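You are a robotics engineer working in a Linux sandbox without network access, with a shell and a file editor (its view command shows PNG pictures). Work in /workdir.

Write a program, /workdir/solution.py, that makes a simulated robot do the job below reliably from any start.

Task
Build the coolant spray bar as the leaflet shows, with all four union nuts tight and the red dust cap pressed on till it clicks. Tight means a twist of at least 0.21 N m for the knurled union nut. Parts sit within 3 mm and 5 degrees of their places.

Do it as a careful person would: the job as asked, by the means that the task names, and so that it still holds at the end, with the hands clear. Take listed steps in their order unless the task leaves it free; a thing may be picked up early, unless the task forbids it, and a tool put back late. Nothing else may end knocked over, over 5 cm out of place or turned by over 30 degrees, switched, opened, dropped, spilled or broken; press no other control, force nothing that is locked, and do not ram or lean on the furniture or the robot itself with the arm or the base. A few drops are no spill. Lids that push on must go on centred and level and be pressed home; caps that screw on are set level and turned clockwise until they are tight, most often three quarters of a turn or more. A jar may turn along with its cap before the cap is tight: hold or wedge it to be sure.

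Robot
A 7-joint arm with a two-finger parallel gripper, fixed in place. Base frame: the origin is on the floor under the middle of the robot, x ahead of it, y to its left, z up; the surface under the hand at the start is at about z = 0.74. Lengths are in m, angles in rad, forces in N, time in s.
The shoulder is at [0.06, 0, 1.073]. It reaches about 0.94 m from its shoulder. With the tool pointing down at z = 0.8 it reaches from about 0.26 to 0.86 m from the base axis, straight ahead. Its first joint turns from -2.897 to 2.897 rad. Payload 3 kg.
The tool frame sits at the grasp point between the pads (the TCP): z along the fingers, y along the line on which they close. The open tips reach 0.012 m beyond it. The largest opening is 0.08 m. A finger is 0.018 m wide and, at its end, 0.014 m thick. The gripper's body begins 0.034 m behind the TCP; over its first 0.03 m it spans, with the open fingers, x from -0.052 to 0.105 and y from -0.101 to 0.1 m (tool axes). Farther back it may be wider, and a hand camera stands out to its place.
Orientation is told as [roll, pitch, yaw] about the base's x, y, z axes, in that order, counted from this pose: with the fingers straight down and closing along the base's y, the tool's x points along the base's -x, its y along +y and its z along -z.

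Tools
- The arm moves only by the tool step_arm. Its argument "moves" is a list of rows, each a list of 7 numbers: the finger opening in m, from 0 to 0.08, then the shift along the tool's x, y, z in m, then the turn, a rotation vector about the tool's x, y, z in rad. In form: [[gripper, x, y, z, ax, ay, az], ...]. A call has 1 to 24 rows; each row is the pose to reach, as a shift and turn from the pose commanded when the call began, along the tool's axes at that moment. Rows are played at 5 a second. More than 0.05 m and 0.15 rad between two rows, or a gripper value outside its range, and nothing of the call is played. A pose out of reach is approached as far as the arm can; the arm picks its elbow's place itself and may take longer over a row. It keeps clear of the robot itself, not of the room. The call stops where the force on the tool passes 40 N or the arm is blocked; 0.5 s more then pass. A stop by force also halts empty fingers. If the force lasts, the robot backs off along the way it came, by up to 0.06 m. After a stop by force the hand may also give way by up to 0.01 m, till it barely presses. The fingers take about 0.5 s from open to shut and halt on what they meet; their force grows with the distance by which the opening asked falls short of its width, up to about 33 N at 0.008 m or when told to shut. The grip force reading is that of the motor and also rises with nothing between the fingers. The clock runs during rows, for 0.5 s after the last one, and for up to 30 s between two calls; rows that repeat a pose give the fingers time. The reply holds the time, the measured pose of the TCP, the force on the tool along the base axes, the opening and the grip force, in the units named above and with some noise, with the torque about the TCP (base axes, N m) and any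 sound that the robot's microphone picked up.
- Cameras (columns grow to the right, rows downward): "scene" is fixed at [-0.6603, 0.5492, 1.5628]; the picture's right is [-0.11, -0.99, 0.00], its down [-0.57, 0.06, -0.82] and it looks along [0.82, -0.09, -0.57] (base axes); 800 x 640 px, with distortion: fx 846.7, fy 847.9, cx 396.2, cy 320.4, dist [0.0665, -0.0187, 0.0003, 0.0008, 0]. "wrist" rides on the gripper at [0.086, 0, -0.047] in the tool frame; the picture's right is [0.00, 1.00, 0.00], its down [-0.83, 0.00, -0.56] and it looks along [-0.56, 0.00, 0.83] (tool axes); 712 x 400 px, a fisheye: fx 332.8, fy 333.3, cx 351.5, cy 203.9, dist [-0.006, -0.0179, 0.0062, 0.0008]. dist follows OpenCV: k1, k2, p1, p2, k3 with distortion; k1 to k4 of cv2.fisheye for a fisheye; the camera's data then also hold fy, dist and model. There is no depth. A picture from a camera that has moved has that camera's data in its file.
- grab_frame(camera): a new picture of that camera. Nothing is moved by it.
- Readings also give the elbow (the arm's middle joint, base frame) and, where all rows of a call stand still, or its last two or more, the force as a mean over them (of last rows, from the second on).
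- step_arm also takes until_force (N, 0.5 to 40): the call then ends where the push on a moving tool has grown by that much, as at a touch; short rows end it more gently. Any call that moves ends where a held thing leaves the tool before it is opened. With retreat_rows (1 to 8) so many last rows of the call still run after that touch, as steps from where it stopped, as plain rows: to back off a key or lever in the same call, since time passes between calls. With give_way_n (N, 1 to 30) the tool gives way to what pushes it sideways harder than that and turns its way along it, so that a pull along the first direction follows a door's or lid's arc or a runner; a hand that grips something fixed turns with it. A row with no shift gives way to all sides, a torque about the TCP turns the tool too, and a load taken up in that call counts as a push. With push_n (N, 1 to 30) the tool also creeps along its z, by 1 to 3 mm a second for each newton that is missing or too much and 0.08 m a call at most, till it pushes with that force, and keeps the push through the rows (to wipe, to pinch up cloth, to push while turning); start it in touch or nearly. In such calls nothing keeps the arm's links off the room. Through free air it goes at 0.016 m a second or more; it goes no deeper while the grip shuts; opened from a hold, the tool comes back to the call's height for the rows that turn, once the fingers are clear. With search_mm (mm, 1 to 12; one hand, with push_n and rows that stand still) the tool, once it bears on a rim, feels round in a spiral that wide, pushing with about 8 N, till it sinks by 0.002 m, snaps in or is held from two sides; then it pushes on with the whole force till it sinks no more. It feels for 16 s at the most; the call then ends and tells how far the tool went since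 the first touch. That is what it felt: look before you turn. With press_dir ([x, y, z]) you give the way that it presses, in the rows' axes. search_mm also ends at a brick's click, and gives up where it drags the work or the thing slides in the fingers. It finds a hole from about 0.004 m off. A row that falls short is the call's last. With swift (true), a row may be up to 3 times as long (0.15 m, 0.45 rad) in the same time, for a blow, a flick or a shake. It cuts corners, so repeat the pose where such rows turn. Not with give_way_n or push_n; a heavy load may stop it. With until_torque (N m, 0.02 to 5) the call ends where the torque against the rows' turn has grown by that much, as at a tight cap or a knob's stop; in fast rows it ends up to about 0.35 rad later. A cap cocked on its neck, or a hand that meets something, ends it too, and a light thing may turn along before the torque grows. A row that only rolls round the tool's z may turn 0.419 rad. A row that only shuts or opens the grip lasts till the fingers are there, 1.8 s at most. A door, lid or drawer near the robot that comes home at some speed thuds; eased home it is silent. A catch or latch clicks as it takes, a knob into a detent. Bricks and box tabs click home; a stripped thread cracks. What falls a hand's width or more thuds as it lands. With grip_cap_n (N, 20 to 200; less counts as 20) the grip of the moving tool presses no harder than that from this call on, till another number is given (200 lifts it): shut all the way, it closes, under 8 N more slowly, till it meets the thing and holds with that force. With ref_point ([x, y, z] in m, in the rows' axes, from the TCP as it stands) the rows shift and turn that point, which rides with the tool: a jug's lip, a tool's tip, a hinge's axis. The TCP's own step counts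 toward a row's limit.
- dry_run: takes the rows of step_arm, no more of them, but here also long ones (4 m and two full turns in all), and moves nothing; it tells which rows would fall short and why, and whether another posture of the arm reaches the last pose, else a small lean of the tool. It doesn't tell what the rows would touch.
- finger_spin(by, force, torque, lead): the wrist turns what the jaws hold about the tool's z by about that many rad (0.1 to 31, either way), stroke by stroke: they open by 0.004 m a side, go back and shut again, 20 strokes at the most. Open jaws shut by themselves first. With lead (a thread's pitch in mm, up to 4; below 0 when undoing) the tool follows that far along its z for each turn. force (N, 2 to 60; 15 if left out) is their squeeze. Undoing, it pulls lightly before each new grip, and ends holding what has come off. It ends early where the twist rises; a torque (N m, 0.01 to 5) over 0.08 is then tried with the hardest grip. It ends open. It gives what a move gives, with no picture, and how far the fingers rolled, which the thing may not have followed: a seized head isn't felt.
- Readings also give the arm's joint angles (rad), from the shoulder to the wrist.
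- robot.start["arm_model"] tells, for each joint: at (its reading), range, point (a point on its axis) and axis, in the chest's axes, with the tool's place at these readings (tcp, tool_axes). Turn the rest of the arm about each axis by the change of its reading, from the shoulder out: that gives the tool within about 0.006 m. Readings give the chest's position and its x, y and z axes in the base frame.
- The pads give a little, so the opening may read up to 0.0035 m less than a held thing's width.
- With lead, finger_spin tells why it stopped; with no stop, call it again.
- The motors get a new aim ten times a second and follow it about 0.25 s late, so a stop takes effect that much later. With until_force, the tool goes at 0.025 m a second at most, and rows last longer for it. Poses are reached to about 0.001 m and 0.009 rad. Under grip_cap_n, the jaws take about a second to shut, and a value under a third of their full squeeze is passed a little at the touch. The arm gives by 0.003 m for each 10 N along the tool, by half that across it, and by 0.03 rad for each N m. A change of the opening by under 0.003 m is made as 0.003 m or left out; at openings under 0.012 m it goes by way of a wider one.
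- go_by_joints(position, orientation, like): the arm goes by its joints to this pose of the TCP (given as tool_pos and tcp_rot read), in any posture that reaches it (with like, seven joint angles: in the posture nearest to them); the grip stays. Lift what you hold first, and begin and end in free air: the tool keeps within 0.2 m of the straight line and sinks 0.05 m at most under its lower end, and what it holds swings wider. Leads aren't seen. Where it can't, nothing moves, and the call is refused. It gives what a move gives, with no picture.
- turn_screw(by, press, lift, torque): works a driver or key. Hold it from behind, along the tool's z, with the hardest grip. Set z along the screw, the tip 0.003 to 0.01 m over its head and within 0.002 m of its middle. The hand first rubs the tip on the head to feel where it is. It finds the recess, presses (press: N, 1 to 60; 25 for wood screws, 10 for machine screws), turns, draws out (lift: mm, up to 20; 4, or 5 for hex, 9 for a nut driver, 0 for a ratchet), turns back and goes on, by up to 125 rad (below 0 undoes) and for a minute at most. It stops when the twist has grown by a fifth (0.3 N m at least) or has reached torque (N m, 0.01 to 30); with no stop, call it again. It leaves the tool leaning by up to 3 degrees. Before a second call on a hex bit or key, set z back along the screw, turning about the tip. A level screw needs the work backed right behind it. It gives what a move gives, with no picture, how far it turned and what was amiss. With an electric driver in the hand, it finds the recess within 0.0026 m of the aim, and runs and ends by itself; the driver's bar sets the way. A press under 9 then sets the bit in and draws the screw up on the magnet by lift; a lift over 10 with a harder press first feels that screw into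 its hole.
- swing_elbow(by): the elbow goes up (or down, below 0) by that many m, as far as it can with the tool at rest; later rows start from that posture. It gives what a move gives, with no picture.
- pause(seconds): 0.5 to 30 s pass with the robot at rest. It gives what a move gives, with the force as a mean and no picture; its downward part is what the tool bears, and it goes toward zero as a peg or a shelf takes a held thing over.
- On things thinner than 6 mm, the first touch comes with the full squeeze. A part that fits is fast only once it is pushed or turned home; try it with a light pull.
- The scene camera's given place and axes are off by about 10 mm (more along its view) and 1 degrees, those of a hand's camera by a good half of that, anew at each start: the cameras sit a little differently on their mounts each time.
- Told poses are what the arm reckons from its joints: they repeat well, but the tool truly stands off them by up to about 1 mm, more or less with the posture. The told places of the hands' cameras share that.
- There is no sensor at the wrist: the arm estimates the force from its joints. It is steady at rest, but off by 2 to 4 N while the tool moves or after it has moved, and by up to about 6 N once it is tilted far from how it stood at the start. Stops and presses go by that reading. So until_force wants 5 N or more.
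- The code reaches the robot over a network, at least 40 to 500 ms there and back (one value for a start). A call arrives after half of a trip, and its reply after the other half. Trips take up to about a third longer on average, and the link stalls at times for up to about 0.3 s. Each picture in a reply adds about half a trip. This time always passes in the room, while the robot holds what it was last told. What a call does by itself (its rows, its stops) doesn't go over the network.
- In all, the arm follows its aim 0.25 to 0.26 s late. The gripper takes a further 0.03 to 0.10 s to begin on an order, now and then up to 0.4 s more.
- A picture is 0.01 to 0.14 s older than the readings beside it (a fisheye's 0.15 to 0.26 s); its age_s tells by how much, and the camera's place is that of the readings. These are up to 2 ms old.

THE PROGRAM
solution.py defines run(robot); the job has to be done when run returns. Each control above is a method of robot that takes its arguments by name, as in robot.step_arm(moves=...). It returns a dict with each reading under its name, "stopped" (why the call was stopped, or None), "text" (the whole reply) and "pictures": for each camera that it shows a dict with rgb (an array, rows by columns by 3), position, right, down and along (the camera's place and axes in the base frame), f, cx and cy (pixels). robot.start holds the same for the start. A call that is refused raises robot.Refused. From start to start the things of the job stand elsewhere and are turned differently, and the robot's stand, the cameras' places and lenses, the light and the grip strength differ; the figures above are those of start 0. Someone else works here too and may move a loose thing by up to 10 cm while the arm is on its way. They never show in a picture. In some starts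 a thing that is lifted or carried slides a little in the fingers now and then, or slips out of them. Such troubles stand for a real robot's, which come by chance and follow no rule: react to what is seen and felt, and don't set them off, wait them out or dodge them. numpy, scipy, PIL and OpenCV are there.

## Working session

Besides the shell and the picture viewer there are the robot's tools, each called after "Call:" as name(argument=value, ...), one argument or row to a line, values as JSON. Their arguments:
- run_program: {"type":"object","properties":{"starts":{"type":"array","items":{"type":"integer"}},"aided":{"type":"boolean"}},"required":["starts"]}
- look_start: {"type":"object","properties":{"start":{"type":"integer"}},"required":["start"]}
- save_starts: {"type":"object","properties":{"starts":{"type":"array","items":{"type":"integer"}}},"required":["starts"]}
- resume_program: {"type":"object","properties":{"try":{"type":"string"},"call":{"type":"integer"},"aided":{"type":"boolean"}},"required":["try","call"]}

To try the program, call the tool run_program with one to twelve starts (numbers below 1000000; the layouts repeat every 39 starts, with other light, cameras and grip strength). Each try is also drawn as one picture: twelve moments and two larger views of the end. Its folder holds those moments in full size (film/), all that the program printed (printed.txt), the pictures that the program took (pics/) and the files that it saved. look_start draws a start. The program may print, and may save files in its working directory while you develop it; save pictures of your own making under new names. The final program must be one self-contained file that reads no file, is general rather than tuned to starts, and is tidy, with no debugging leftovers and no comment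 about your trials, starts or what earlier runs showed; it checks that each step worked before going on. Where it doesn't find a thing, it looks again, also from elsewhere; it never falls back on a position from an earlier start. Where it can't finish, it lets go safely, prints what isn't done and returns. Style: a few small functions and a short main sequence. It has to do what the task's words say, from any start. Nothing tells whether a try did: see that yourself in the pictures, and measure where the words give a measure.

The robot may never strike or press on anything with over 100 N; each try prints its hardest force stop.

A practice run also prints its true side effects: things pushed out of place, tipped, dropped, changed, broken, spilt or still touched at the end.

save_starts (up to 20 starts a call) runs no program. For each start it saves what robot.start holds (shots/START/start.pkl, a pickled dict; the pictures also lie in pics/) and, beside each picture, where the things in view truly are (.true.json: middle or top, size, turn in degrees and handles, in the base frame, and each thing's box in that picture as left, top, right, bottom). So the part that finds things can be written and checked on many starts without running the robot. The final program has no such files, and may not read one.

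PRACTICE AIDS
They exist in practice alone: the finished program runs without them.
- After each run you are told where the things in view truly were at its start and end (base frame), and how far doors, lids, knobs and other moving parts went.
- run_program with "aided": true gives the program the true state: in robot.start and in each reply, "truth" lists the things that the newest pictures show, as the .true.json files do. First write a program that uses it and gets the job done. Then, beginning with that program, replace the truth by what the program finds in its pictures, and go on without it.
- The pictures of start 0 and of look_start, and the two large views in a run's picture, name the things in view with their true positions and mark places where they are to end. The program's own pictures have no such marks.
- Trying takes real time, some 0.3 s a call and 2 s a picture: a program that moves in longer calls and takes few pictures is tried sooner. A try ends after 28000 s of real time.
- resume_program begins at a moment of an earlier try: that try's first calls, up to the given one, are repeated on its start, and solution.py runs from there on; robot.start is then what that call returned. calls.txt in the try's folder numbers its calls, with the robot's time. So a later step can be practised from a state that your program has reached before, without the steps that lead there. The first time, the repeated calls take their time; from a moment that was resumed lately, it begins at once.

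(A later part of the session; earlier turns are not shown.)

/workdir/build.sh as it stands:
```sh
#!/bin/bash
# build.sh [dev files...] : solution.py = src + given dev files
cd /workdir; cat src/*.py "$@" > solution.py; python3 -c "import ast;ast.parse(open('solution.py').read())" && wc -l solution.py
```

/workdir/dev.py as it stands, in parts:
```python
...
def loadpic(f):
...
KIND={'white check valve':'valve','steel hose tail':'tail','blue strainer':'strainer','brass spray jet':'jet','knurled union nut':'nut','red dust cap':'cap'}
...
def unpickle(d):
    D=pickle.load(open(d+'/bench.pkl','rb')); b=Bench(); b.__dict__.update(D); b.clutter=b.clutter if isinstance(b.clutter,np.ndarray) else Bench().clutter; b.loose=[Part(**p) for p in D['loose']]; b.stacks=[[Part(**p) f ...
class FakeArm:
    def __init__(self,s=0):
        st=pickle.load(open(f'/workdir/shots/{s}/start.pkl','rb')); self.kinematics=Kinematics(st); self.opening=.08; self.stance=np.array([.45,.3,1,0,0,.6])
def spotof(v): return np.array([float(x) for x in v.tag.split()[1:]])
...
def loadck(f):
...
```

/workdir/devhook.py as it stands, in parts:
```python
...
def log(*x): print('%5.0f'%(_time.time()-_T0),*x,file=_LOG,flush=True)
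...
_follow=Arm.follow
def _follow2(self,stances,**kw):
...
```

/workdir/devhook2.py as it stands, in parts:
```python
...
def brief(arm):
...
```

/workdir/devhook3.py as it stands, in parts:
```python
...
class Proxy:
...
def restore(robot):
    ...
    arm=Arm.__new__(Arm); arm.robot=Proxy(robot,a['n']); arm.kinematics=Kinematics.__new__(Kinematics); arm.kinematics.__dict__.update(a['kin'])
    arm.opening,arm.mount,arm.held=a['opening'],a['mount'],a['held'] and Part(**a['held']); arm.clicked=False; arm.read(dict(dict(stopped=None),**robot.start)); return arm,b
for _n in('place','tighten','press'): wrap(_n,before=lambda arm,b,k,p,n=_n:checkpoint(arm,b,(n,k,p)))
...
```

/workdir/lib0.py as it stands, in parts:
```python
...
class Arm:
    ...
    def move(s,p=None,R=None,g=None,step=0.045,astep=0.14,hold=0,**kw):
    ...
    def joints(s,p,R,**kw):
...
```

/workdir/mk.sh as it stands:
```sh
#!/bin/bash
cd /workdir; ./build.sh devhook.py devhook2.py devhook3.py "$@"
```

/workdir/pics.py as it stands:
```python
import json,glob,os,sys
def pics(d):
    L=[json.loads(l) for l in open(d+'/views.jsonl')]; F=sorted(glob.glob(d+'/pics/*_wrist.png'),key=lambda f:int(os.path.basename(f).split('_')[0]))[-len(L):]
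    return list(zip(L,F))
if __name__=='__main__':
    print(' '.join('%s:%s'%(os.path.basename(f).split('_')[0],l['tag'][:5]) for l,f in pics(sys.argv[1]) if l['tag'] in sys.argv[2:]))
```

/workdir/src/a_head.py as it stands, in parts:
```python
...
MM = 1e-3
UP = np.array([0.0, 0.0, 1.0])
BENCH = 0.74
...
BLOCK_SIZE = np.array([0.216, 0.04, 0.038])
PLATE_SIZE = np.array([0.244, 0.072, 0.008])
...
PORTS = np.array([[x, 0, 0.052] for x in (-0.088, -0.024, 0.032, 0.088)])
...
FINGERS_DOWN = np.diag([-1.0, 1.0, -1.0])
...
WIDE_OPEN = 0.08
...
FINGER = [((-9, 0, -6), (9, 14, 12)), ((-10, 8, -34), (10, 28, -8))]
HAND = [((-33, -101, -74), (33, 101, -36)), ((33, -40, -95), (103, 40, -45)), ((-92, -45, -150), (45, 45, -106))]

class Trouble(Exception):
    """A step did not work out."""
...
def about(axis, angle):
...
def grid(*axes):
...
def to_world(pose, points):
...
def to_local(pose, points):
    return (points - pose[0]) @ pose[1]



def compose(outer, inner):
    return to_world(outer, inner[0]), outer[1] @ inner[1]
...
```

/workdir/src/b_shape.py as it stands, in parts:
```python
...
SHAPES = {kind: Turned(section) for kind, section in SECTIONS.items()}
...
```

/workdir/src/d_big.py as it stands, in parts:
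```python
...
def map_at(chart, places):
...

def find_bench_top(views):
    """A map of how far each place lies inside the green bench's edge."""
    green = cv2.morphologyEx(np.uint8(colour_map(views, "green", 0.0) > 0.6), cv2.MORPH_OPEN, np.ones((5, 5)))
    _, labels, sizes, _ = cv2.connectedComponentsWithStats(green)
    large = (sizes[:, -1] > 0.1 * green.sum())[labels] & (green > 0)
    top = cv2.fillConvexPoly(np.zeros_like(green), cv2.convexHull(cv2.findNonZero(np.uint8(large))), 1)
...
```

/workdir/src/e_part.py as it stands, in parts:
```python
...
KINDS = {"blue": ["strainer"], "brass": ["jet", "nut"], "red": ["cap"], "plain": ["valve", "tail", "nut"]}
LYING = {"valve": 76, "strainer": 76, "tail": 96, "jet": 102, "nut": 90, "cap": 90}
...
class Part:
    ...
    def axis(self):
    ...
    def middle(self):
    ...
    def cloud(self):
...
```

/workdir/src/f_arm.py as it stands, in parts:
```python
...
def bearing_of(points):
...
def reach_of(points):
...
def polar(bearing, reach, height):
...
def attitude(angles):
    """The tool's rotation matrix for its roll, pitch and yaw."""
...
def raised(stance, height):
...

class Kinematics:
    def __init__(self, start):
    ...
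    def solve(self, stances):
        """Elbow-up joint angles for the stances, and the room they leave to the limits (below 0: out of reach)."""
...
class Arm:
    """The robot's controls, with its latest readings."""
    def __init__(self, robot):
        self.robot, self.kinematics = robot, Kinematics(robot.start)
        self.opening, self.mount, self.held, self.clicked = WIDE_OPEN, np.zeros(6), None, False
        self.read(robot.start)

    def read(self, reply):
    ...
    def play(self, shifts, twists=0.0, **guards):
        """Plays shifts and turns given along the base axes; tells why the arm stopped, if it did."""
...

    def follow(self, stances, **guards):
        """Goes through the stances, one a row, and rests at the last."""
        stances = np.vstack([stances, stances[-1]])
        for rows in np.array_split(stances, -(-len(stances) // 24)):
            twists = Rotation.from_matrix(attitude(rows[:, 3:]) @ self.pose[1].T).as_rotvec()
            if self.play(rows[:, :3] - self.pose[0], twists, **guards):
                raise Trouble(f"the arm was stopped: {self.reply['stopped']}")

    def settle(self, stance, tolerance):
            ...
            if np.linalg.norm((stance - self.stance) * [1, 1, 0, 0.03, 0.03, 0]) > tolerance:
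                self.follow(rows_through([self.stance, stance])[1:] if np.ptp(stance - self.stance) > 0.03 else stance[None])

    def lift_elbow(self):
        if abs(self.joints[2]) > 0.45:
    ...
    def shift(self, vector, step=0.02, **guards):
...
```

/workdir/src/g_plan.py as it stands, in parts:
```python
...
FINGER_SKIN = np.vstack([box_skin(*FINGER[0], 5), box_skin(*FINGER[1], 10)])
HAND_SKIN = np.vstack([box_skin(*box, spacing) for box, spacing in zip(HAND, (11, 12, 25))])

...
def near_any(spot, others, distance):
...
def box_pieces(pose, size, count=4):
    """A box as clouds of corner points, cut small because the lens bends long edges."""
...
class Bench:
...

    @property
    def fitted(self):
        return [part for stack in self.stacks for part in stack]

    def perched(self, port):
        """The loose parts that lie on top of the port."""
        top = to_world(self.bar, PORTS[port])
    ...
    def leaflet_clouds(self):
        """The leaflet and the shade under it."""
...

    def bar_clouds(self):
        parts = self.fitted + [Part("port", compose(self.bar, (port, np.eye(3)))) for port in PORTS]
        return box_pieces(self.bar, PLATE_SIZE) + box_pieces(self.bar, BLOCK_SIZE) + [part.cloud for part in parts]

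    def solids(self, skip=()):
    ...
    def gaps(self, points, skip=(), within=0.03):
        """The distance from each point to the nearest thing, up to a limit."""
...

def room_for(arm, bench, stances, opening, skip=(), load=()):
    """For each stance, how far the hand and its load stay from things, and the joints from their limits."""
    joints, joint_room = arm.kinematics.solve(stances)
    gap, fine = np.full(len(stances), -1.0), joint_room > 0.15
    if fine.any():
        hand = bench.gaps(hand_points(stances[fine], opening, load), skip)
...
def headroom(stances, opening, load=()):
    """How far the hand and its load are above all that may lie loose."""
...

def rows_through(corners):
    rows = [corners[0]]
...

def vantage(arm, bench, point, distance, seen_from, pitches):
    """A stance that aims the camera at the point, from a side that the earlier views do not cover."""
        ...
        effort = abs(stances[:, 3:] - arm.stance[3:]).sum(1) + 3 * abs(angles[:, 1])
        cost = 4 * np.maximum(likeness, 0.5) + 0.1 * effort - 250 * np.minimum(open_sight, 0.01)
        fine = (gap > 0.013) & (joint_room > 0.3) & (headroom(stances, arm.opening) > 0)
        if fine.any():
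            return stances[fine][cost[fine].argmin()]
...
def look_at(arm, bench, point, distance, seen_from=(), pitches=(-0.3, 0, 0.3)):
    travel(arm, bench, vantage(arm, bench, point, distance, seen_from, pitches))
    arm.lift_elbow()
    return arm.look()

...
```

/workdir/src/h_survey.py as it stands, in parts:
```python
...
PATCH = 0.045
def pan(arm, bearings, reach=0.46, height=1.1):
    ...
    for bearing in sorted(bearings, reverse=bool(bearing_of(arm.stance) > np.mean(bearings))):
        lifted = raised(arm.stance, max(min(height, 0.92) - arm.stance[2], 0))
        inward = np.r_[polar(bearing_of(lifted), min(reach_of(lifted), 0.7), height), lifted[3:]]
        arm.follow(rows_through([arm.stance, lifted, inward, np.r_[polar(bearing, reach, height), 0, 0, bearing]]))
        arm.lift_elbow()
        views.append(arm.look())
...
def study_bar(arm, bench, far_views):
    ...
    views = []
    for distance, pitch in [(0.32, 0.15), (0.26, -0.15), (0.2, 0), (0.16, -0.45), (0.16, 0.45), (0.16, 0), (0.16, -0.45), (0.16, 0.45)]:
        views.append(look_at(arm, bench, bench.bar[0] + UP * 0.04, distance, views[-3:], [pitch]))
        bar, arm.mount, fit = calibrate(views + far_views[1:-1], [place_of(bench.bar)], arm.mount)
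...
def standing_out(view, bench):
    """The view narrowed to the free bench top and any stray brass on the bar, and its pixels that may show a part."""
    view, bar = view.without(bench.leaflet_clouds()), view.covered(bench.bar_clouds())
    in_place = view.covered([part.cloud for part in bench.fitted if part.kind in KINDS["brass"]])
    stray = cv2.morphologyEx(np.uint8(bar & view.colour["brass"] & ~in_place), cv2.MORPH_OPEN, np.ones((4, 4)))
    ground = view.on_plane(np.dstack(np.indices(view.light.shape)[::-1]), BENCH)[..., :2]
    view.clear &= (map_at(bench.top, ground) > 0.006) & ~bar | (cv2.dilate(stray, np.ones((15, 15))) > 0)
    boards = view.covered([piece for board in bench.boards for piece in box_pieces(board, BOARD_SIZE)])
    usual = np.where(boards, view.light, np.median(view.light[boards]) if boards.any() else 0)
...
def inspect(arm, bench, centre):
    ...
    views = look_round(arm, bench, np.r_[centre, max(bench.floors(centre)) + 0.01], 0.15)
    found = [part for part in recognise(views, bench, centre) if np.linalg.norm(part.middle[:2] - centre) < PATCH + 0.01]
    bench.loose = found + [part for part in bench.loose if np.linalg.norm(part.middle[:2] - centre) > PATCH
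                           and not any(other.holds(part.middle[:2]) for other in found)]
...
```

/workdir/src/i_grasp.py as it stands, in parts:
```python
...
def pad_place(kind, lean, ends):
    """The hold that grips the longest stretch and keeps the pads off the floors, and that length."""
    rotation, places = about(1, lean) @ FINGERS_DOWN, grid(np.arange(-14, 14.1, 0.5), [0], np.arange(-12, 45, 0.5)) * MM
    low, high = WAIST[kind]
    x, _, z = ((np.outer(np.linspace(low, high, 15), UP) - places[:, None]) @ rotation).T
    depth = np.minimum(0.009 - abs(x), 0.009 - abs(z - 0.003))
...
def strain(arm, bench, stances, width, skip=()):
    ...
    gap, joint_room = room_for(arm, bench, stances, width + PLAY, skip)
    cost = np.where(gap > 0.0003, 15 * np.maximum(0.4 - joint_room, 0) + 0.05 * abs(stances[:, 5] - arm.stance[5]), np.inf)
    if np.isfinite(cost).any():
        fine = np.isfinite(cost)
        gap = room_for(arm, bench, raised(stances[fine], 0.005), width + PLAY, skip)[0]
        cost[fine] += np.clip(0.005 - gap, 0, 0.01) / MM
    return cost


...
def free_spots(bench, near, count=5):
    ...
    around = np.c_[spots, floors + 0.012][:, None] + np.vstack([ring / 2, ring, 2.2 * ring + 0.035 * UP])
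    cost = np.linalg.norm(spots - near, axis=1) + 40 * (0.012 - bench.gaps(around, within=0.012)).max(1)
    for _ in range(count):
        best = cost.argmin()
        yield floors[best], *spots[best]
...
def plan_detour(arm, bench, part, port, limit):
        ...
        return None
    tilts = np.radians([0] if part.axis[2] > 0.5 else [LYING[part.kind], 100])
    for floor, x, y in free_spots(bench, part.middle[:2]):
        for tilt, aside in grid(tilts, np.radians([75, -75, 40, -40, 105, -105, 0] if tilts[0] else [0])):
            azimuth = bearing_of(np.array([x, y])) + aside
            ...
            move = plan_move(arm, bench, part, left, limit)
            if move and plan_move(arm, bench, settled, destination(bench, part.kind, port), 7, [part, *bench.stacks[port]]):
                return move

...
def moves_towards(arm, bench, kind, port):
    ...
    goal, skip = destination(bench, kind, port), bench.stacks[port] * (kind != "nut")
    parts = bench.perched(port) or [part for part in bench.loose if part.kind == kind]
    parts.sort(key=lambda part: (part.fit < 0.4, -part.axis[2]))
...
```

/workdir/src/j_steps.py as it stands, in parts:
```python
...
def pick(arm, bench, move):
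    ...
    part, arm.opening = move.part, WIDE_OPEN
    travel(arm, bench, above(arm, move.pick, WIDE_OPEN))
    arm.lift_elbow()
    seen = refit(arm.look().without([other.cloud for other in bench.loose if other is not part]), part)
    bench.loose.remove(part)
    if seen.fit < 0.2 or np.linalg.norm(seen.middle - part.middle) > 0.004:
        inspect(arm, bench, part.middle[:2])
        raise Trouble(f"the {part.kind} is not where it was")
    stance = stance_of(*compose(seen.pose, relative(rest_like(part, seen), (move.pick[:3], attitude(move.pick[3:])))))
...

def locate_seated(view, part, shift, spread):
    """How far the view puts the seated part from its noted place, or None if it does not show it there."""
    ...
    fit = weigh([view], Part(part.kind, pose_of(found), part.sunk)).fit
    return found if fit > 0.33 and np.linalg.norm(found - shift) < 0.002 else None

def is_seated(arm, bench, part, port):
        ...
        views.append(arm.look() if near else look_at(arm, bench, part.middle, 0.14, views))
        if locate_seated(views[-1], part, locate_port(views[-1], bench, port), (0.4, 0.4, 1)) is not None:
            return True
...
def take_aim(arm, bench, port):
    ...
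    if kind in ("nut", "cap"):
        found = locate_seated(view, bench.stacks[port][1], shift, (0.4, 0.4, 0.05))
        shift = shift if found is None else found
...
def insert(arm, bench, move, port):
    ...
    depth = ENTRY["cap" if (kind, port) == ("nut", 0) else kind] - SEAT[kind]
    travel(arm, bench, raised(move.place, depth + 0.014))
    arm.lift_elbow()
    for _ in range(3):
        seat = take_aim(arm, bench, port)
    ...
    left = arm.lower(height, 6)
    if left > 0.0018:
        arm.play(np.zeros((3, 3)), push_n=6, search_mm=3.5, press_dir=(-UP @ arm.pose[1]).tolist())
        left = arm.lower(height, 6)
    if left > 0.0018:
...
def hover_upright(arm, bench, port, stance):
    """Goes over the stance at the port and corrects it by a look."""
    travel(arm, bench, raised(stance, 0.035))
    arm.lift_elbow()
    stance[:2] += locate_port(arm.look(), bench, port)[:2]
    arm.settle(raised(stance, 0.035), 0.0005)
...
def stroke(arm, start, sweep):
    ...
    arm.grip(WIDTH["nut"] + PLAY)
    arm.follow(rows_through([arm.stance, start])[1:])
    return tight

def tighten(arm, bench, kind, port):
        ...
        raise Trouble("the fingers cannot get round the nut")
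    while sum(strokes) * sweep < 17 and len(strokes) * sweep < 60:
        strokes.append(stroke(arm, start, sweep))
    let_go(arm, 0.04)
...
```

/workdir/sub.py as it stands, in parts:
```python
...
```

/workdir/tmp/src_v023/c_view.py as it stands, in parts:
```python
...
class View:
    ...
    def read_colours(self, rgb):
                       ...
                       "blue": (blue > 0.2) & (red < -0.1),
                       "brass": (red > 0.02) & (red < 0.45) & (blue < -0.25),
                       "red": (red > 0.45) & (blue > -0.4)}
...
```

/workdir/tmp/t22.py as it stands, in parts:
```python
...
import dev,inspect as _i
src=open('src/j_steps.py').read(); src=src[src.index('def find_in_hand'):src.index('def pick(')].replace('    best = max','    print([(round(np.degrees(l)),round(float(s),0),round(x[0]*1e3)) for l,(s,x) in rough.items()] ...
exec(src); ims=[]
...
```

```bash
cd /workdir && ls runs/042_start11/film runs/042_start5/film | head -30; python3 - <<'E'
import cv2,glob,numpy as np
F=sorted(glob.glob('/workdir/runs/042_start5/film/*'))[2:8]
ims=[cv2.imread(f) for f in F]; print([i.shape for i in ims])
ims=[cv2.resize(i,(533,427)) for i in ims]
cv2.imwrite('/workdir/tmp/c.png',np.vstack([np.hstack(ims[:3]),np.hstack(ims[3:])]))
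E
```

```text
runs/042_start11/film:
00_0s.png
01_41s.png
02_100s.png
03_145s.png
04_229s.png
05_352s.png
06_559s.png
07_771s.png
08_973s.png
09_1137s.png
10_1400s.png
11_1629s.png

runs/042_start5/film:
00_0s.png
01_50s.png
02_119s.png
03_206s.png
04_385s.png
05_598s.png
06_914s.png
07_1138s.png
08_1404s.png
09_1731s.png
10_2247s.png
11_2689s.png
[(400, 640, 3), (400, 640, 3), (400, 640, 3), (400, 640, 3), (400, 640, 3), (400, 640, 3)]
```

View /workdir/tmp/c.png

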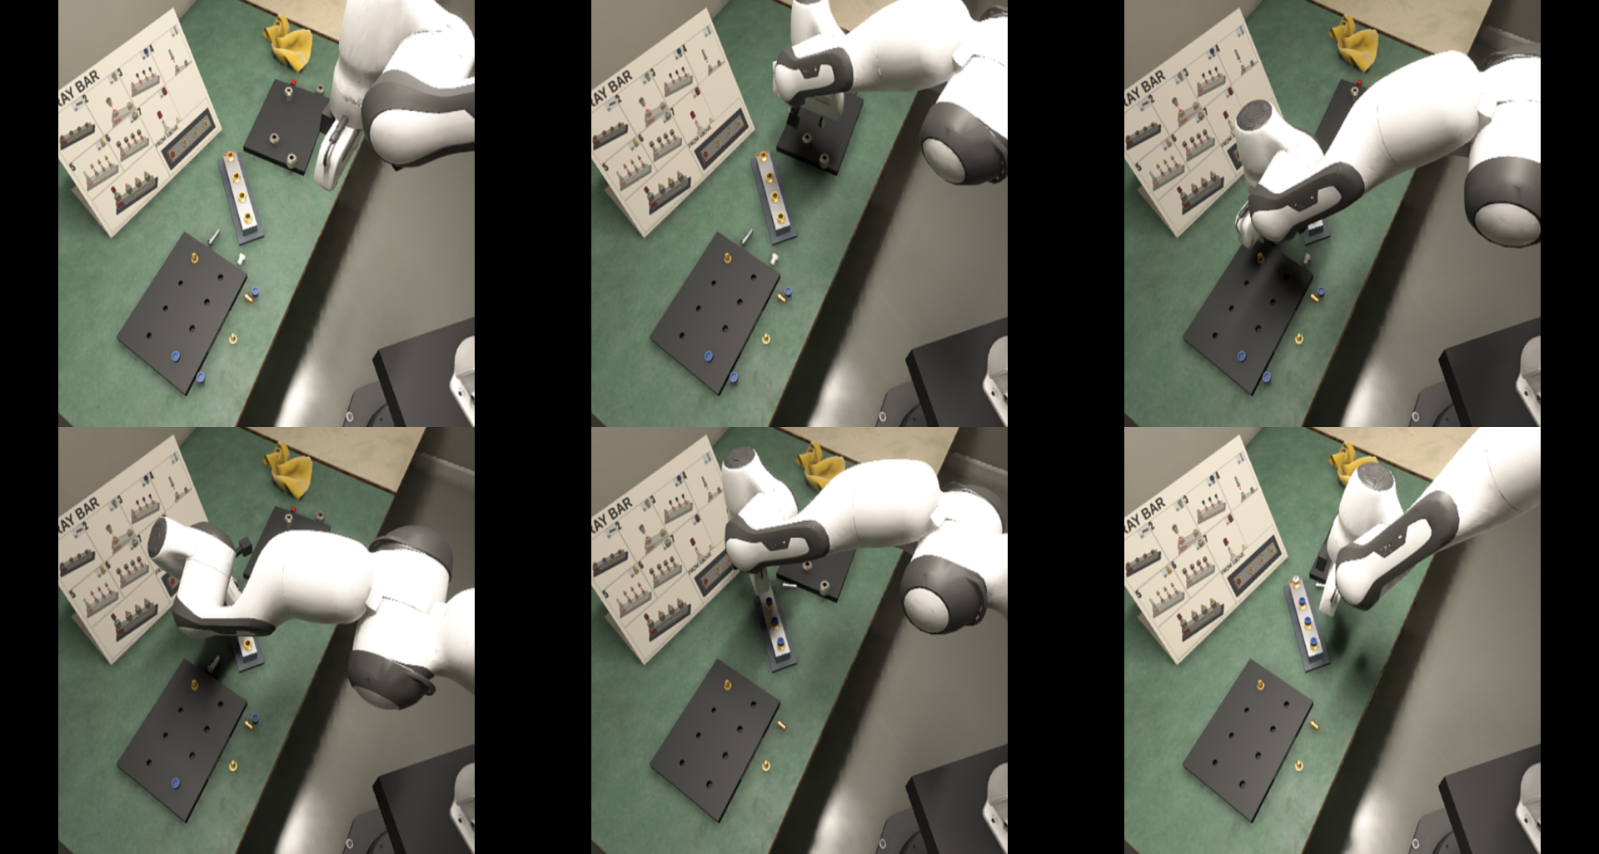

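```bash
cd /workdir && cp -r src tmp/src_v042 && cat > tmp/e1.py <<'E'
import sys; sys.path.insert(0,'/workdir')
from sub import sub
# hand model
sub('a_head.py','''HAND = [((-33, -101, -74), (33, 101, -36)), ((33, -40, -95), (103, 40, -45)), ((-92, -45, -150), (45, 45, -106))]''',
'''HAND = [((-34, -101, -74), (34, 101, -35)), ((-44, -50, -70), (-34, 50, -43)), ((34, -40, -95), (103, 40, -45)),
        ((-92, -45, -150), (45, 45, -106))]''')
sub('a_head.py','''    return (points - pose[0]) @ pose[1]



''','''    return (points - pose[0]) @ pose[1]


''')
sub('d_big.py','''fit[1])



def find_bench_top''','''fit[1])


def find_bench_top''')
sub('g_plan.py','zip(HAND, (11, 12, 25))','zip(HAND, (11, 11, 12, 25))')
# arm
sub('f_arm.py','''class Kinematics:''','''def rows_through(corners, stride=0.035):
    rows = [corners[0]]
    for a, b in zip(corners, corners[1:]):
        count = max(np.linalg.norm((b - a)[:3]) / stride, np.linalg.norm((b - a)[3:]) / 0.12)
        rows += list(np.linspace(a, b, int(np.ceil(count)) + 1)[1:]) + [b] * bool(count > 0.5)
    return np.array(rows)


class Kinematics:''')
sub('f_arm.py','''        self.opening, self.mount, self.held, self.clicked = WIDE_OPEN, np.zeros(6), None, False
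''','''        self.opening, self.mount, self.held = WIDE_OPEN, np.zeros(6), None
        self.clicked, self.snags = False, []
''')
sub('f_arm.py','''    def follow(self, stances, **guards):
        """Goes through the stances, one a row, and rests at the last."""
        stances = np.vstack([stances, stances[-1]])
        for rows in np.array_split(stances, -(-len(stances) // 24)):
            twists = Rotation.from_matrix(attitude(rows[:, 3:]) @ self.pose[1].T).as_rotvec()
            if self.play(rows[:, :3] - self.pose[0], twists, **guards):
                raise Trouble(f"the arm was stopped: {self.reply['stopped']}")
''','''    def follow(self, corners, stride=0.035):
        """Goes through the stances in straight lines; tells whether the arm got to the last."""
        stances = np.vstack([rows_through([self.stance, *corners], stride)[1:], corners[-1]])
        for rows in np.array_split(stances, -(-len(stances) // 24)):
            twists = Rotation.from_matrix(attitude(rows[:, 3:]) @ self.pose[1].T).as_rotvec()
            if self.play(rows[:, :3] - self.pose[0], twists):
                raise Trouble(f"the arm was stopped: {self.reply['stopped']}")
            if np.linalg.norm((rows[-1] - self.stance) * [1, 1, 1, 0.5, 0.5, 0.5]) > 0.014:
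                return False
        return True
''')
sub('f_arm.py','''                self.follow(rows_through([self.stance, stance])[1:] if np.ptp(stance - self.stance) > 0.03 else stance[None])
''','''                self.follow([stance])
''')
sub('f_arm.py','''    def lift_elbow(self):''','''    def misgivings(self, stances):
        """For each stance, how often one much like it has led to a snag."""
        return sum(np.linalg.norm((stances - snag) * [1, 1, 0.2, 0.1, 0.1, 0.1], axis=1) < 0.02 for snag in self.snags)

    @property
    def flipped(self):
        return abs(self.joints[4]) > 2.2

    def unflip(self):
        """Brings the wrist back to its usual posture, high over the near side of the bench."""
        for _ in range(4):
            self.shift(UP * max(0.96 - self.stance[2], 0.001))
        bearing = bearing_of(self.stance)
        stance = np.r_[polar(bearing, 0.48, 1.1), 0, 0, bearing]
        like = self.kinematics.solve(stance[None])[0][0].tolist()
        self.read(self.robot.go_by_joints(position=stance[:3].tolist(), orientation=stance[3:].tolist(), like=like))

    def lift_elbow(self):''')
# planning
s=open('/workdir/src/g_plan.py').read()
a=s.index('def rows_through'); b=s.index('def vantage')
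s=s[:a]+'''def route_to(arm, bench, goal):
    """The corners of a low, clear route that goes up, across and down; a load is kept away from the bench's edge."""
    turning, opening = np.linspace(arm.stance, goal, 12), max(arm.opening, arm.width)
    load = [arm.held.cloud[::3]] if arm.held else []
    lowest = max((turning[:, 2] - headroom(turning, opening, load)).max(), min(arm.stance[2], goal[2]))
    ends = np.array([arm.stance, arm.stance, goal, goal])
    outward = np.maximum(0.18 - map_at(bench.top, ends[None, :, :2])[0], 0)
    detours = grid([0, 0.012, 0.025, 0.04, 0.06, 0.09, 0.13, 0.2], [-0.08] * bool(load) + [0, 0.05, 0.1, 0.18])
    for margin in (0.017, 0.006):
        for rise, inward in sorted(detours, key=lambda detour: 3 * detour[0] + detour[1]):
            corners, reach = ends.copy(), np.maximum(reach_of(ends) + np.minimum(-inward, outward), 0.35)
            corners[:, 2] = np.maximum(ends[:, 2], lowest + rise)
            corners[1:3, :3] = polar(bearing_of(ends), reach, corners[:, 2])[1:3]
            rows = rows_through(corners, 0.014)
            gap, joint_room = room_for(arm, bench, rows, opening, load=load, cramped=True)
            under_way = np.linalg.norm((rows - arm.stance) * [1, 1, 1, 0.2, 0.2, 0.2], axis=1) > 0.04
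            if gap.min() > margin and (joint_room[under_way] > 0.15).all():
                return [*corners, goal]
    return None


def travel(arm, bench, goal):
    """Goes to the goal stance, slowly when it carries a part."""
    for attempt in range(3):
        if arm.flipped:
            arm.unflip()
        corners = route_to(arm, bench, goal)
        if corners and arm.follow(corners, 0.016 if arm.held else 0.035) and (attempt or not arm.flipped):
            arm.lift_elbow()
            return
    arm.snags.append(goal)
    raise Trouble("there is no clear way")


'''+s[b:]
open('/workdir/src/g_plan.py','w').write(s)
sub('g_plan.py','''def room_for(arm, bench, stances, opening, skip=(), load=()):''','''def room_for(arm, bench, stances, opening, skip=(), load=(), cramped=False):''')
sub('g_plan.py','''joint_room > 0.15
    if fine''','''(joint_room > 0.15) | cramped
    if fine''')
sub('g_plan.py','''- 250 * np.minimum(open_sight, 0.01)
''','''- 250 * np.minimum(open_sight, 0.01)
        cost += 3 * arm.misgivings(stances)
''')
sub('g_plan.py','''seen_from, pitches))
    arm.lift_elbow()
''','''seen_from, pitches))
''')
sub('g_plan.py','''    def bar_clouds(self):
        parts = self.fitted + [Part("port", compose(self.bar, (port, np.eye(3)))) for port in PORTS]
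        return box_pieces(self.bar, PLATE_SIZE) + box_pieces(self.bar, BLOCK_SIZE) + [part.cloud for part in parts]
''','''    def port_clouds(self):
        return [part.cloud for part in self.fitted] + [to_world(self.bar, port + SHAPES["port"].rims[0]) for port in PORTS]
''')
sub('g_plan.py','''    def perched(self, port):''','''    @property
    def strays(self):
        """The loose parts that lie up on the bar."""
        return [part for part in self.loose if part.floor > BENCH + BLOCK_SIZE[2] - 0.004]

    def perched(self, port):''')
# survey
sub('h_survey.py','''        arm.follow(rows_through([arm.stance, lifted, inward, np.r_[polar(bearing, reach, height), 0, 0, bearing]]))
''','''        arm.follow([lifted, inward, np.r_[polar(bearing, reach, height), 0, 0, bearing]])
''')
sub('h_survey.py','''        lifted = raised''','''        if arm.flipped:
            arm.unflip()
        lifted = raised''')
sub('h_survey.py','''    """The view narrowed to the free bench top and any stray brass on the bar, and its pixels that may show a part."""
    view, bar = view.without(bench.leaflet_clouds()), view.covered(bench.bar_clouds())
    in_place = view.covered([part.cloud for part in bench.fitted if part.kind in KINDS["brass"]])
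    stray = cv2.morphologyEx(np.uint8(bar & view.colour["brass"] & ~in_place), cv2.MORPH_OPEN, np.ones((4, 4)))
    ground = view.on_plane(np.dstack(np.indices(view.light.shape)[::-1]), BENCH)[..., :2]
    view.clear &= (map_at(bench.top, ground) > 0.006) & ~bar | (cv2.dilate(stray, np.ones((15, 15))) > 0)
''','''    """The view narrowed to the free bench top and to any stray on the bar, and its pixels that may show a part."""
    view = view.without(bench.leaflet_clouds() + bench.port_clouds())
    bar = view.covered(box_pieces(bench.bar, PLATE_SIZE) + box_pieces(bench.bar, BLOCK_SIZE))
    stray = bar & view.clear & (view.colour["brass"] | view.colour["deep blue"])
    stray = cv2.morphologyEx(np.uint8(stray), cv2.MORPH_OPEN, np.ones((4, 4)))
    ground = view.on_plane(np.dstack(np.indices(view.light.shape)[::-1]), BENCH)[..., :2]
    view.clear &= (map_at(bench.top, ground) > 0.006) & ~bar | (cv2.dilate(stray, np.ones((15, 15))) > 0)
''')
sub('c_view.py','''                       "brass":''','''                       "deep blue": (blue > 0.35) & (red < -0.25),
                       "brass":''')
sub('h_survey.py','''    for distance, pitch in [(0.32, 0.15), (0.26, -0.15), (0.2, 0), (0.16, -0.45), (0.16, 0.45), (0.16, 0), (0.16, -0.45), (0.16, 0.45)]:
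''','''    for distance, pitch in zip([0.32, 0.26, 0.2] + [0.16] * 5, [0.15, -0.15, 0, -0.45, 0.45, 0, -0.45, 0.45]):
''')
sub('h_survey.py','''    found = [part for part in recognise(views, bench, centre) if np.linalg.norm(part.middle[:2] - centre) < PATCH + 0.01]
''','''    found = [part for part in recognise(views, bench, centre) if near_any(part.middle[:2], [centre], PATCH + 0.01)]
''')
# grasps
sub('i_grasp.py','''    cost = np.where(gap > 0.0003, 15 * np.maximum(0.4 - joint_room, 0) + 0.05 * abs(stances[:, 5] - arm.stance[5]), np.inf)
    if np.isfinite(cost).any():
        fine = np.isfinite(cost)
        gap = room_for(arm, bench, raised(stances[fine], 0.005), width + PLAY, skip)[0]
        cost[fine] += np.clip(0.005 - gap, 0, 0.01) / MM
    return cost
''','''    cost, fine = 0.05 * abs(stances[:, 5] - arm.stance[5]) + 4 * arm.misgivings(stances), gap > 0.0003
    if fine.any():
        gap = room_for(arm, bench, raised(stances[fine], 0.005), width + PLAY, skip)[0]
        joint_room = np.minimum(joint_room[fine], arm.kinematics.solve(raised(stances[fine], 0.07))[1] + 0.1)
        cost[fine] += np.clip(0.005 - gap, 0, 0.01) / MM + 15 * np.maximum(0.4 - joint_room, 0)
    return np.where(fine, cost, np.inf)
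''')
sub('i_grasp.py','''    cost = np.linalg.norm(spots - near, axis=1) + 40 * (0.012 - bench.gaps(around, within=0.012)).max(1)
''','''    cost = np.linalg.norm(spots - near, axis=1) + 40 * (0.012 - bench.gaps(around, within=0.012)).max(1)
    cost += 2 * np.maximum(0.18 - map_at(bench.top, spots[None])[0], 0)
''')
sub('i_grasp.py','''    parts = bench.perched(port) or [part''','''    parts = bench.perched(port) or bench.strays or [part''')
sub('i_grasp.py','''            if move and plan_move(arm, bench, settled, destination(bench, part.kind, port), 7, [part, *bench.stacks[port]]):
''','''            if move and plan_move(arm, bench, settled, goal, 7, [part, *bench.stacks[port]]):
''')
sub('i_grasp.py','''    tilts = np.radians([0] if part.axis[2] > 0.5 else [LYING[part.kind], 100])
''','''    tilts = np.radians([0] if part.axis[2] > 0.5 else [LYING[part.kind], 100])
    goal = destination(bench, part.kind, port)
''')
sub('i_grasp.py','''    rotation, places = about(1, lean) @ FINGERS_DOWN, grid(np.arange(-14, 14.1, 0.5), [0], np.arange(-12, 45, 0.5)) * MM
    low, high = WAIST[kind]
''','''    rotation, (low, high) = about(1, lean) @ FINGERS_DOWN, WAIST[kind]
    places = grid(np.arange(-14, 14.1, 0.5), [0], np.arange(-12, 45, 0.5)) * MM
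''')
# steps
sub('j_steps.py','''    travel(arm, bench, above(arm, move.pick, WIDE_OPEN))
    arm.lift_elbow()
''','''    travel(arm, bench, above(arm, move.pick, WIDE_OPEN))
''')
sub('j_steps.py','''        inspect(arm, bench, part.middle[:2])
        raise Trouble(f"the fingers missed''','''        arm.snags.append(move.pick)
        inspect(arm, bench, part.middle[:2])
        raise Trouble(f"the fingers missed''')
sub('j_steps.py','''depth + 0.014))
    arm.lift_elbow()
''','''depth + 0.014))
''')
sub('j_steps.py','''    travel(arm, bench, raised(stance, 0.035))
    arm.lift_elbow()
''','''    travel(arm, bench, raised(stance, 0.035))
''')
sub('j_steps.py','''    if left > 0.0018:
        raise Trouble(f"the {kind} does not go in")''','''    if left > 0.0018:
        arm.snags.append(move.place)
        raise Trouble(f"the {kind} does not go in")''')
sub('j_steps.py','''    arm.follow(rows_through([arm.stance, start])[1:])
''','''    arm.follow([start])
''')
sub('j_steps.py','''    while sum(strokes) * sweep < 17 and len(strokes) * sweep < 60:
''','''    while len(strokes) * sweep < (42 if sum(strokes[-6:]) >= 4 else 70):
''')
sub('j_steps.py','''def locate_seated(view, part, shift, spread):''','''def locate_seated(view, part, shift, spread, least_fit):''')
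sub('j_steps.py','''fit > 0.33 and np''','''fit > least_fit and np''')
sub('j_steps.py','''port), (0.4, 0.4, 1)) is not None''','''port), (0.4, 0.4, 1), 0.42) is not None''')
sub('j_steps.py','''shift, (0.4, 0.4, 0.05))''','''shift, (0.4, 0.4, 0.05), 0.33)''')
E
python3 tmp/e1.py && cat tmp/t13.py && sed -n '/^_follow=/,/^Arm.follow/p' devhook.py
```

```text
import sys; sys.path.insert(0,'/workdir')
from dev import *
D=[f'runs/014_start{s}' for s in (1,2,3,4,7,10,12)]+sorted(glob.glob('runs/015_*'))
if len(sys.argv)>1: D=sys.argv[1:]
arm=FakeArm()
def simulate(b,steps):
    out=[]
    for _,kind,port in steps:
        for _ in range(5):
            m=next(filter(None,moves_towards(arm,b,kind,port)),None)
            if not m: out.append('%s%d FAIL'%(kind,port)); break
            p=m.part; tilt=np.degrees(np.arccos(np.clip(p.axis[2],-1,1))); b.loose.remove(p)
            rel=relative((m.pick[:3],attitude(m.pick[3:])),p.pose); g=Part(p.kind,compose((m.place[:3],attitude(m.place[3:])),rel))
            if abs(m.pick[4])+abs(m.place[4])>.3 or m.floor: out.append('%s t%.0f %s%.0f/%.0f'%(p.kind,tilt,'' if not m.floor else ('D' if m.width==WIDTH[p.kind] else 'S(y%.2f)'%abs(rel[1][1,2]))+'%.2f '%np.linalg.norm(p.middle-g.middle),np.degrees(m.pick[4]),np.degrees(m.place[4])))
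            if not m.floor: b.stacks[port].append(seated(b,kind,port)); break
            b.loose.append(Part(g.kind,rest_pose(g.kind,m.floor,*g.middle[:2],np.arctan2(g.axis[1],g.axis[0]),0 if g.axis[2]>.9 else np.pi if g.axis[2]<-.9 else np.radians(LYING[g.kind])),fit=.5))
    return out
if __name__=='__main__':
  for d in D:
    b=unpickle(d); t0=time.time(); out=simulate(b,[s for s in STEPS if s[0] is place])
    print(d[-2:],'%.0fs'%(time.time()-t0),'; '.join(out),flush=True)
_follow=Arm.follow
def _follow2(self,stances,**kw):
    _follow(self,stances,**kw)
    q,room=self.kinematics.solve(stances[-1:]); e=(self.pose[0]-stances[-1,:3])*1e3
    if abs(q[0]-self.joints).max()>.9 or abs(e).max()>3: log('  posture',len(stances),stances[-1].round(2),'err',e.round(1),'q',self.joints.round(2),'plan',q[0].round(2))
Arm.follow=_follow2
```

```bash
cd /workdir && cat > tmp/e2.py <<'E'
import sys; sys.path.insert(0,'/workdir')
from sub import sub
sub('./devhook.py','''def _follow2(self,stances,**kw):
    _follow(self,stances,**kw)
    q,room=self.kinematics.solve(stances[-1:]); e=(self.pose[0]-stances[-1,:3])*1e3
    if abs(q[0]-self.joints).max()>.9 or abs(e).max()>3: log('  posture',len(stances),stances[-1].round(2),'err',e.round(1),'q',self.joints.round(2),'plan',q[0].round(2))
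''','''def _follow2(self,corners,*a):
    s0=self.stance; ok=_follow(self,corners,*a); stances=np.array(corners)
    q,room=self.kinematics.solve(stances[-1:]); e=(self.pose[0]-stances[-1,:3])*1e3
    if not ok: log('  SHORT from',s0.round(3),'to',stances[-1].round(3),'at',self.stance.round(3),'q',self.joints.round(2),[l[:200] for l in self.reply['text'].split('\\n') if 'short' in l or 'reach' in l])
    elif abs(q[0]-self.joints).max()>.9 or abs(e).max()>3: log('  posture',len(stances),stances[-1].round(2),'err',e.round(1),'q',self.joints.round(2),'plan',q[0].round(2))
    return ok
_unflip=Arm.unflip
def _unflip2(self):
    log('  UNFLIP',self.stance.round(3),self.joints.round(2)); _unflip(self); log('  unflipped',self.stance.round(3),self.joints.round(2))
Arm.unflip=_unflip2
''')
sub('./devhook3.py','arm.clicked=False;','arm.clicked=False; arm.snags=[];')
sub('./dev.py','''class FakeArm:
    def __init__(self,s=0):
''','''class FakeArm(Arm):
    def __init__(self,s=0):
        self.snags=[]; self.held=None; self.width=.08
''')
E
python3 tmp/e2.py && ./mk.sh && (python3 tmp/t13.py > tmp/o1.txt 2>&1 &) ; cat > tmp/t25.py <<'E'
"""re-run search/inspect perception on run-042 pictures; compare with truth"""
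import sys; sys.path.insert(0,'/workdir')
from dev import *
import pics as P
def cks(d):
    out=[]
    for f in glob.glob(d+'/ck_*.bin'): out.append((int(f.split('_')[-1][:-4]),f))
    return sorted(out)
for d in sys.argv[1:]:
    L=P.pics(d); C=cks(d)
    if not C: continue
    calls=[l.split() for l in open(d+'/calls.txt')]; grabs=[int(c[0]) for c in calls if c[-1]=='grab_frame']
    i=0
    while i<len(L):
        l,f=L[i]; tag=l['tag']; j=i
        while j<len(L) and L[j][0]['tag']==tag and (tag=='mid' or j<i+2): j+=1
        if tag=='mid':
            call=grabs[i]; ck=([f for n,f in C if n<=call] or [C[0][1]])[-1]; b,a=loadck(ck)
            V=[View(loadpic(f),(np.array(l['p']),np.array(l['R'])),l['w'],np.array(l['mount'])) for l,f in L[i:j]]
            T={}
            for l,_ in L[i:j]:
                for t in l['truth'] or []:
                    if t['name'] in KIND: T[(t['name'],tuple(np.round(t['centre'],2)))]=t
            views,masks=zip(*(standing_out(v,b) for v in V)); spots=find_spots(views,masks,b)
            T=[t for t in T.values() if t['centre'][2]<.789]
            missed=[(KIND[t['name']],t['centre']) for t in T if not near_any(np.array(t['centre'][:2]),spots,.02)]
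            false=[(to_local(b.bar,np.r_[s,0])[:2]*1e3).round().tolist() for s in spots if not near_any(s,[np.array(t['centre'][:2]) for t in T],.025)]
            print(d[-7:],call,len(V),'true',len(T),'missed',missed,'false(bar frame)',false,flush=True)
        i=j
E
python3 tmp/t25.py runs/042_start{0,4,11,14,15,25} 2>&1 | cut -c1-300
```

```text
1773 solution.py
_start0 57 10 true 13 missed [] false(bar frame) []
_start0 500 14 true 6 missed [] false(bar frame) [[-101.0, 33.0], [-65.0, -27.0]]
_start0 619 14 true 6 missed [] false(bar frame) [[-53.0, -25.0]]
_start4 61 10 true 13 missed [] false(bar frame) [[315.0, 200.0], [439.0, -520.0]]
_start4 483 14 true 4 missed [] false(bar frame) [[313.0, 205.0], [439.0, -520.0]]
start11 54 10 true 13 missed [] false(bar frame) [[271.0, -307.0]]
start11 401 14 true 9 missed [] false(bar frame) [[270.0, -298.0]]
start11 490 14 true 9 missed [] false(bar frame) [[270.0, -310.0]]
start11 728 14 true 4 missed [] false(bar frame) []
start14 58 10 true 13 missed [] false(bar frame) []
start14 303 14 true 11 missed [] false(bar frame) []
start14 414 14 true 11 missed [] false(bar frame) []
start15 58 10 true 13 missed [] false(bar frame) []
start25 57 10 true 13 missed [] false(bar frame) []
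start25 201 10 true 13 missed [] false(bar frame) []
```

```bash
cd /workdir && cat tmp/o1.txt | cut -c1-330; cat tmp/t19.py; python3 - <<'E'
import re,glob,numpy as np
for d in sorted(glob.glob('/workdir/runs/042_*')):
    kind=''
    for l in open(d+'/log.txt'):
        m=re.search(r'PICK (\w+).*pitch \[(.*)\]',l)
        if m: kind=m.group(1); pitch=m.group(2)
        m=re.search(r'picked (\[.*?\]) (-?\d+)',l)
        if m: pk=m.group(1)
        m=re.search(r'inhand (\[.*?\]) (\S+) f(\S+) (\[.*?\])  TRUE (\[.*?\]) t(\d+)',l)
        if m:
            e=np.subtract(eval(m.group(4)),eval(m.group(5))); mv=np.subtract(eval(m.group(1)),eval(pk))
            if np.linalg.norm(e[:2])>2.4 or abs(e[2])>2 or int(m.group(6))>3 or float(m.group(3))<.3 or np.linalg.norm(mv)>2.5: print(d[-7:],kind,pitch,'moved',mv.round(1),'f',m.group(3),'err',e.round(1),'tilt',m.group(6))
E
```

```text
t1 2s jet t102 D0.07 0/0; jet t102 56/-46
t2 5s strainer t180 D0.12 52/-28; strainer t76 24/-52; nut t90 D0.22 0/0; nut t90 52/-38
t3 4s jet t0 -20/-20; nut t0 36/36; nut t180 D0.20 52/-38; nut t90 36/-54
t4 14s tail t0 24/24; nut t180 D0.09 -28/52; nut t90 52/-38
import sys; sys.path.insert(0,'/workdir'); sys.path.insert(0,'/workdir/tmp')
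from t16 import *
for s in (sys.argv[1:] or(27,15,9,2,13,5)):
    d=f'runs/023_start{s}'; H=[h for h in holds(d) if h[2]]; V=list(viewsof(d,['aim']).values()); last=None
    for (k,h,_,l),v in zip(H,V):
        if last is None or (last!=h).any(): held=Part(k,held_pose(h))
        last=h; held=find_in_hand(v,held); m=to_world(v.tool,held.middle)
        T=min((t for t in v.truth if KIND.get(t['name'])==k),key=lambda t:np.linalg.norm(t['centre']-m),default=None)
        ax=v.tool[1]@held.axis
        if T: print(s,k[:5],'lean%4.0f'%np.degrees(h[3]),'d',((hold_of(held.pose)-h)*[1e3,1e3,1e3,57.3]).round(1),'f%.2f'%held.fit,'err',((m-T['centre'])*1e3).round(1),'tilt %.0f/%d'%(np.degrees(np.arccos(ax[2])),T['tilt']))
_start0 tail 0. 0. moved [-0.2 -0.5 -0.4] f 0.29 err [ 1.4  1.5 -0.2] tilt 0
start10 tail -24.  72. moved [0.1 0.  0.2] f 0.28 err [-0.1 -0.4  0.7] tilt 0
start10 nut  0. -0. moved [0.  0.3 0. ] f 0.50 err [ 1.  -2.2 -0.3] tilt 0
_start5 valve  28. -48. moved [1.8 0.6 1.7] f 0.47 err [ 0.2  0.3 -1.2] tilt 0
_start5 valve  28. -48. moved [1.9 0.6 1.8] f 0.50 err [-0.2  0.1 -1.3] tilt 0
_start5 tail  52. -44. moved [-3.6 -0.6  6.9] f 0.44 err [-3.  -4.4 -2.6] tilt 5
_start5 tail  52. -44. moved [-3.8 -0.5  6.7] f 0.38 err [-2.8 -5.6 -1.2] tilt 12
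_start5 nut -8. -8. moved [ 0.5 -0.3  3.3] f 0.39 err [-0.8 -0.2 -0.5] tilt 1
```

```bash
cd /workdir && sleep 100; cat tmp/o1.txt | cut -c1-330; ls runs | grep -c "015_"
```

```text
t1 2s jet t102 D0.07 0/0; jet t102 56/-46
t2 5s strainer t180 D0.12 52/-28; strainer t76 24/-52; nut t90 D0.22 0/0; nut t90 52/-38
t3 4s jet t0 -20/-20; nut t0 36/36; nut t180 D0.20 52/-38; nut t90 36/-54
t4 14s tail t0 24/24; nut t180 D0.09 -28/52; nut t90 52/-38
t7 3s tail t96 D0.10 0/0; tail t96 52/-44; jet t102 48/-54; cap0 FAIL
10 24s valve t76 -8/68; tail t96 -24/72; nut t90 S(y0.00)0.24 0/0; nut t90 D0.42 0/0; nut t90 52/-38; nut t90 D0.24 20/20; nut t90 -32/58
12 6s nut t0 32/32; nut t90 D0.19 36/36; nut t90 52/-38; nut t90 D0.11 0/0; nut t90 -32/58
t0 2s jet t102 -28/74; jet t102 D0.07 8/8; jet t102 48/-54
13 13s valve t76 52/-24; strainer t0 -20/-20; jet t102 -28/74; jet t102 D0.19 40/40; jet t102 -28/74; nut t0 44/44; nut t0 -20/-20; cap t0 -20/-20
14 8s valve t76 S(y0.25)0.09 0/0; valve t76 -24/52; strainer t76 D0.08 20/20; strainer t76 28/-48; tail t96 -24/72; cap t90 D0.16 -12/-12; cap t90 40/-50
20 2s strainer t76 -20/56; strainer t76 -20/56; jet t102 -28/74; nut t0 -12/-12; nut t0 -12/-12; cap t90 -28/62
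23 5s strainer t76 -24/52; jet t0 -12/-12; jet t102 D0.09 28/28; jet t102 -28/74; nut t0 -12/-12; nut t0 -20/-20
t5 6s valve t76 D0.07 4/4; valve t76 28/-48; tail t96 D0.09 4/4; tail t96 52/-44; jet t102 -28/74; cap t90 S(y0.26)0.24 36/36; cap t90 -36/54
t8 16s nut t0 44/44; nut t90 D0.16 32/32; nut t90 52/-38; cap t0 40/40
t9 6s strainer t76 -24/52; strainer t76 S(y0.69)0.06 0/0; strainer t76 -24/52; jet t0 -12/-12; jet t0 -12/-12; nut t0 12/12
8
```

```bash
cd /workdir && python3 - <<'E'
import sys; sys.path.insert(0,'/workdir')
from dev import *
b=unpickle('runs/014_start7'); print([(p.kind,p.middle.round(3).tolist(),round(p.axis[2],2)) for p in b.loose if p.kind=='cap'])
print([(t['name'],t['centre'],t['tilt']) for t in json.load(open('shots/7/pics/000_scene.true.json'))['things'] if 'cap' in t['name']])
E
cat > tmp/x9.py <<'E'
def main(robot):
    arm=Arm(Proxy(robot))
    st=np.array([0.3,0.53,0.9,0,-0.42,0.84])
    arm.follow([raised(st,.1)])
    try: arm.read(arm.robot.go_by_joints(position=raised(st,.1)[:3].tolist(),orientation=st[3:].tolist(),like=[1.23,0.66,0.14,1.81,2.37,-0.41,-1.98]))
    except Exception as e: log('refused',e)
    log(arm.joints,arm.stance)
    log(arm.follow([st]),arm.joints,arm.stance)
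    log(arm.follow([np.array([.4,.45,.9,0,.6,2.3])]),arm.joints,arm.stance)
    log(arm.flipped); arm.unflip(); log(brief(arm))
    log(arm.follow([np.array([.4,.45,.9,0,.6,2.3])]),arm.joints,arm.stance)
    log(arm.follow([np.array([.7,.7,.9,0,0,2.3])]),arm.joints,arm.stance,arm.reply['text'])
E
./mk.sh tmp/x9.py
```

```text
[]
[('red dust cap', [0.843, 0.062, 0.749], 0)]
1785 solution.py
```

Call:
run_program(
  starts=[14],
  aided=true,
)

```text
start 14: the program ran to its end; ended at 22 s after 11 calls; force stops 0; side effects: none; picture: runs/043_start14/film.png
truly, at the start (base frame, m): spray bar body middle [0.623, 0.429, 0.766], turned -47.0 degrees; white check valve middle [0.33, 0.504, 0.748], turned 158.0 degrees; steel hose tail middle [0.283, 0.538, 0.747], turned 130.0 degrees; blue strainer middle [0.515, 0.524, 0.748], turned -145.0 degrees; brass spray jet middle [0.336, 0.472, 0.752], turned 118.0 degrees; blue strainer middle [0.214, 0.612, 0.751], turned -158.0 degrees; brass spray jet middle [0.484, 0.569, 0.767], turned -84.0 degrees; blue strainer middle [0.343, 0.598, 0.756], turned -67.0 degrees; brass spray jet middle [0.385, 0.457, 0.752], turned -22.0 degrees; knurled union nut middle [0.774, 0.253, 0.769], turned 125.0 degrees; knurled union nut middle [0.777, 0.125, 0.769], turned -9.0 degrees; knurled union nut middle [0.733, 0.306, 0.769], turned -5.0 degrees; knurled union nut middle [0.68, 0.126, 0.751], turned -140.0 degrees; red dust cap middle [0.878, 0.06, 0.748], turned -107.0 degrees
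truly, at the end (base frame, m): spray bar body middle [0.623, 0.429, 0.766], turned -47.0 degrees; white check valve middle [0.33, 0.504, 0.748], turned 158.0 degrees; steel hose tail middle [0.283, 0.538, 0.747], turned 130.0 degrees; blue strainer middle [0.515, 0.524, 0.748], turned -145.0 degrees; brass spray jet middle [0.336, 0.472, 0.752], turned 118.0 degrees; blue strainer middle [0.214, 0.612, 0.751], turned -158.0 degrees; brass spray jet middle [0.484, 0.569, 0.767], turned -84.0 degrees; blue strainer middle [0.343, 0.598, 0.756], turned -67.0 degrees; brass spray jet middle [0.385, 0.457, 0.752], turned -22.0 degrees; spray bar leaflet middle [0.805, 0.662, 0.873], turned -47.0 degrees; black parts board middle [0.396, 0.608, 0.749], turned -45.0 degrees
```

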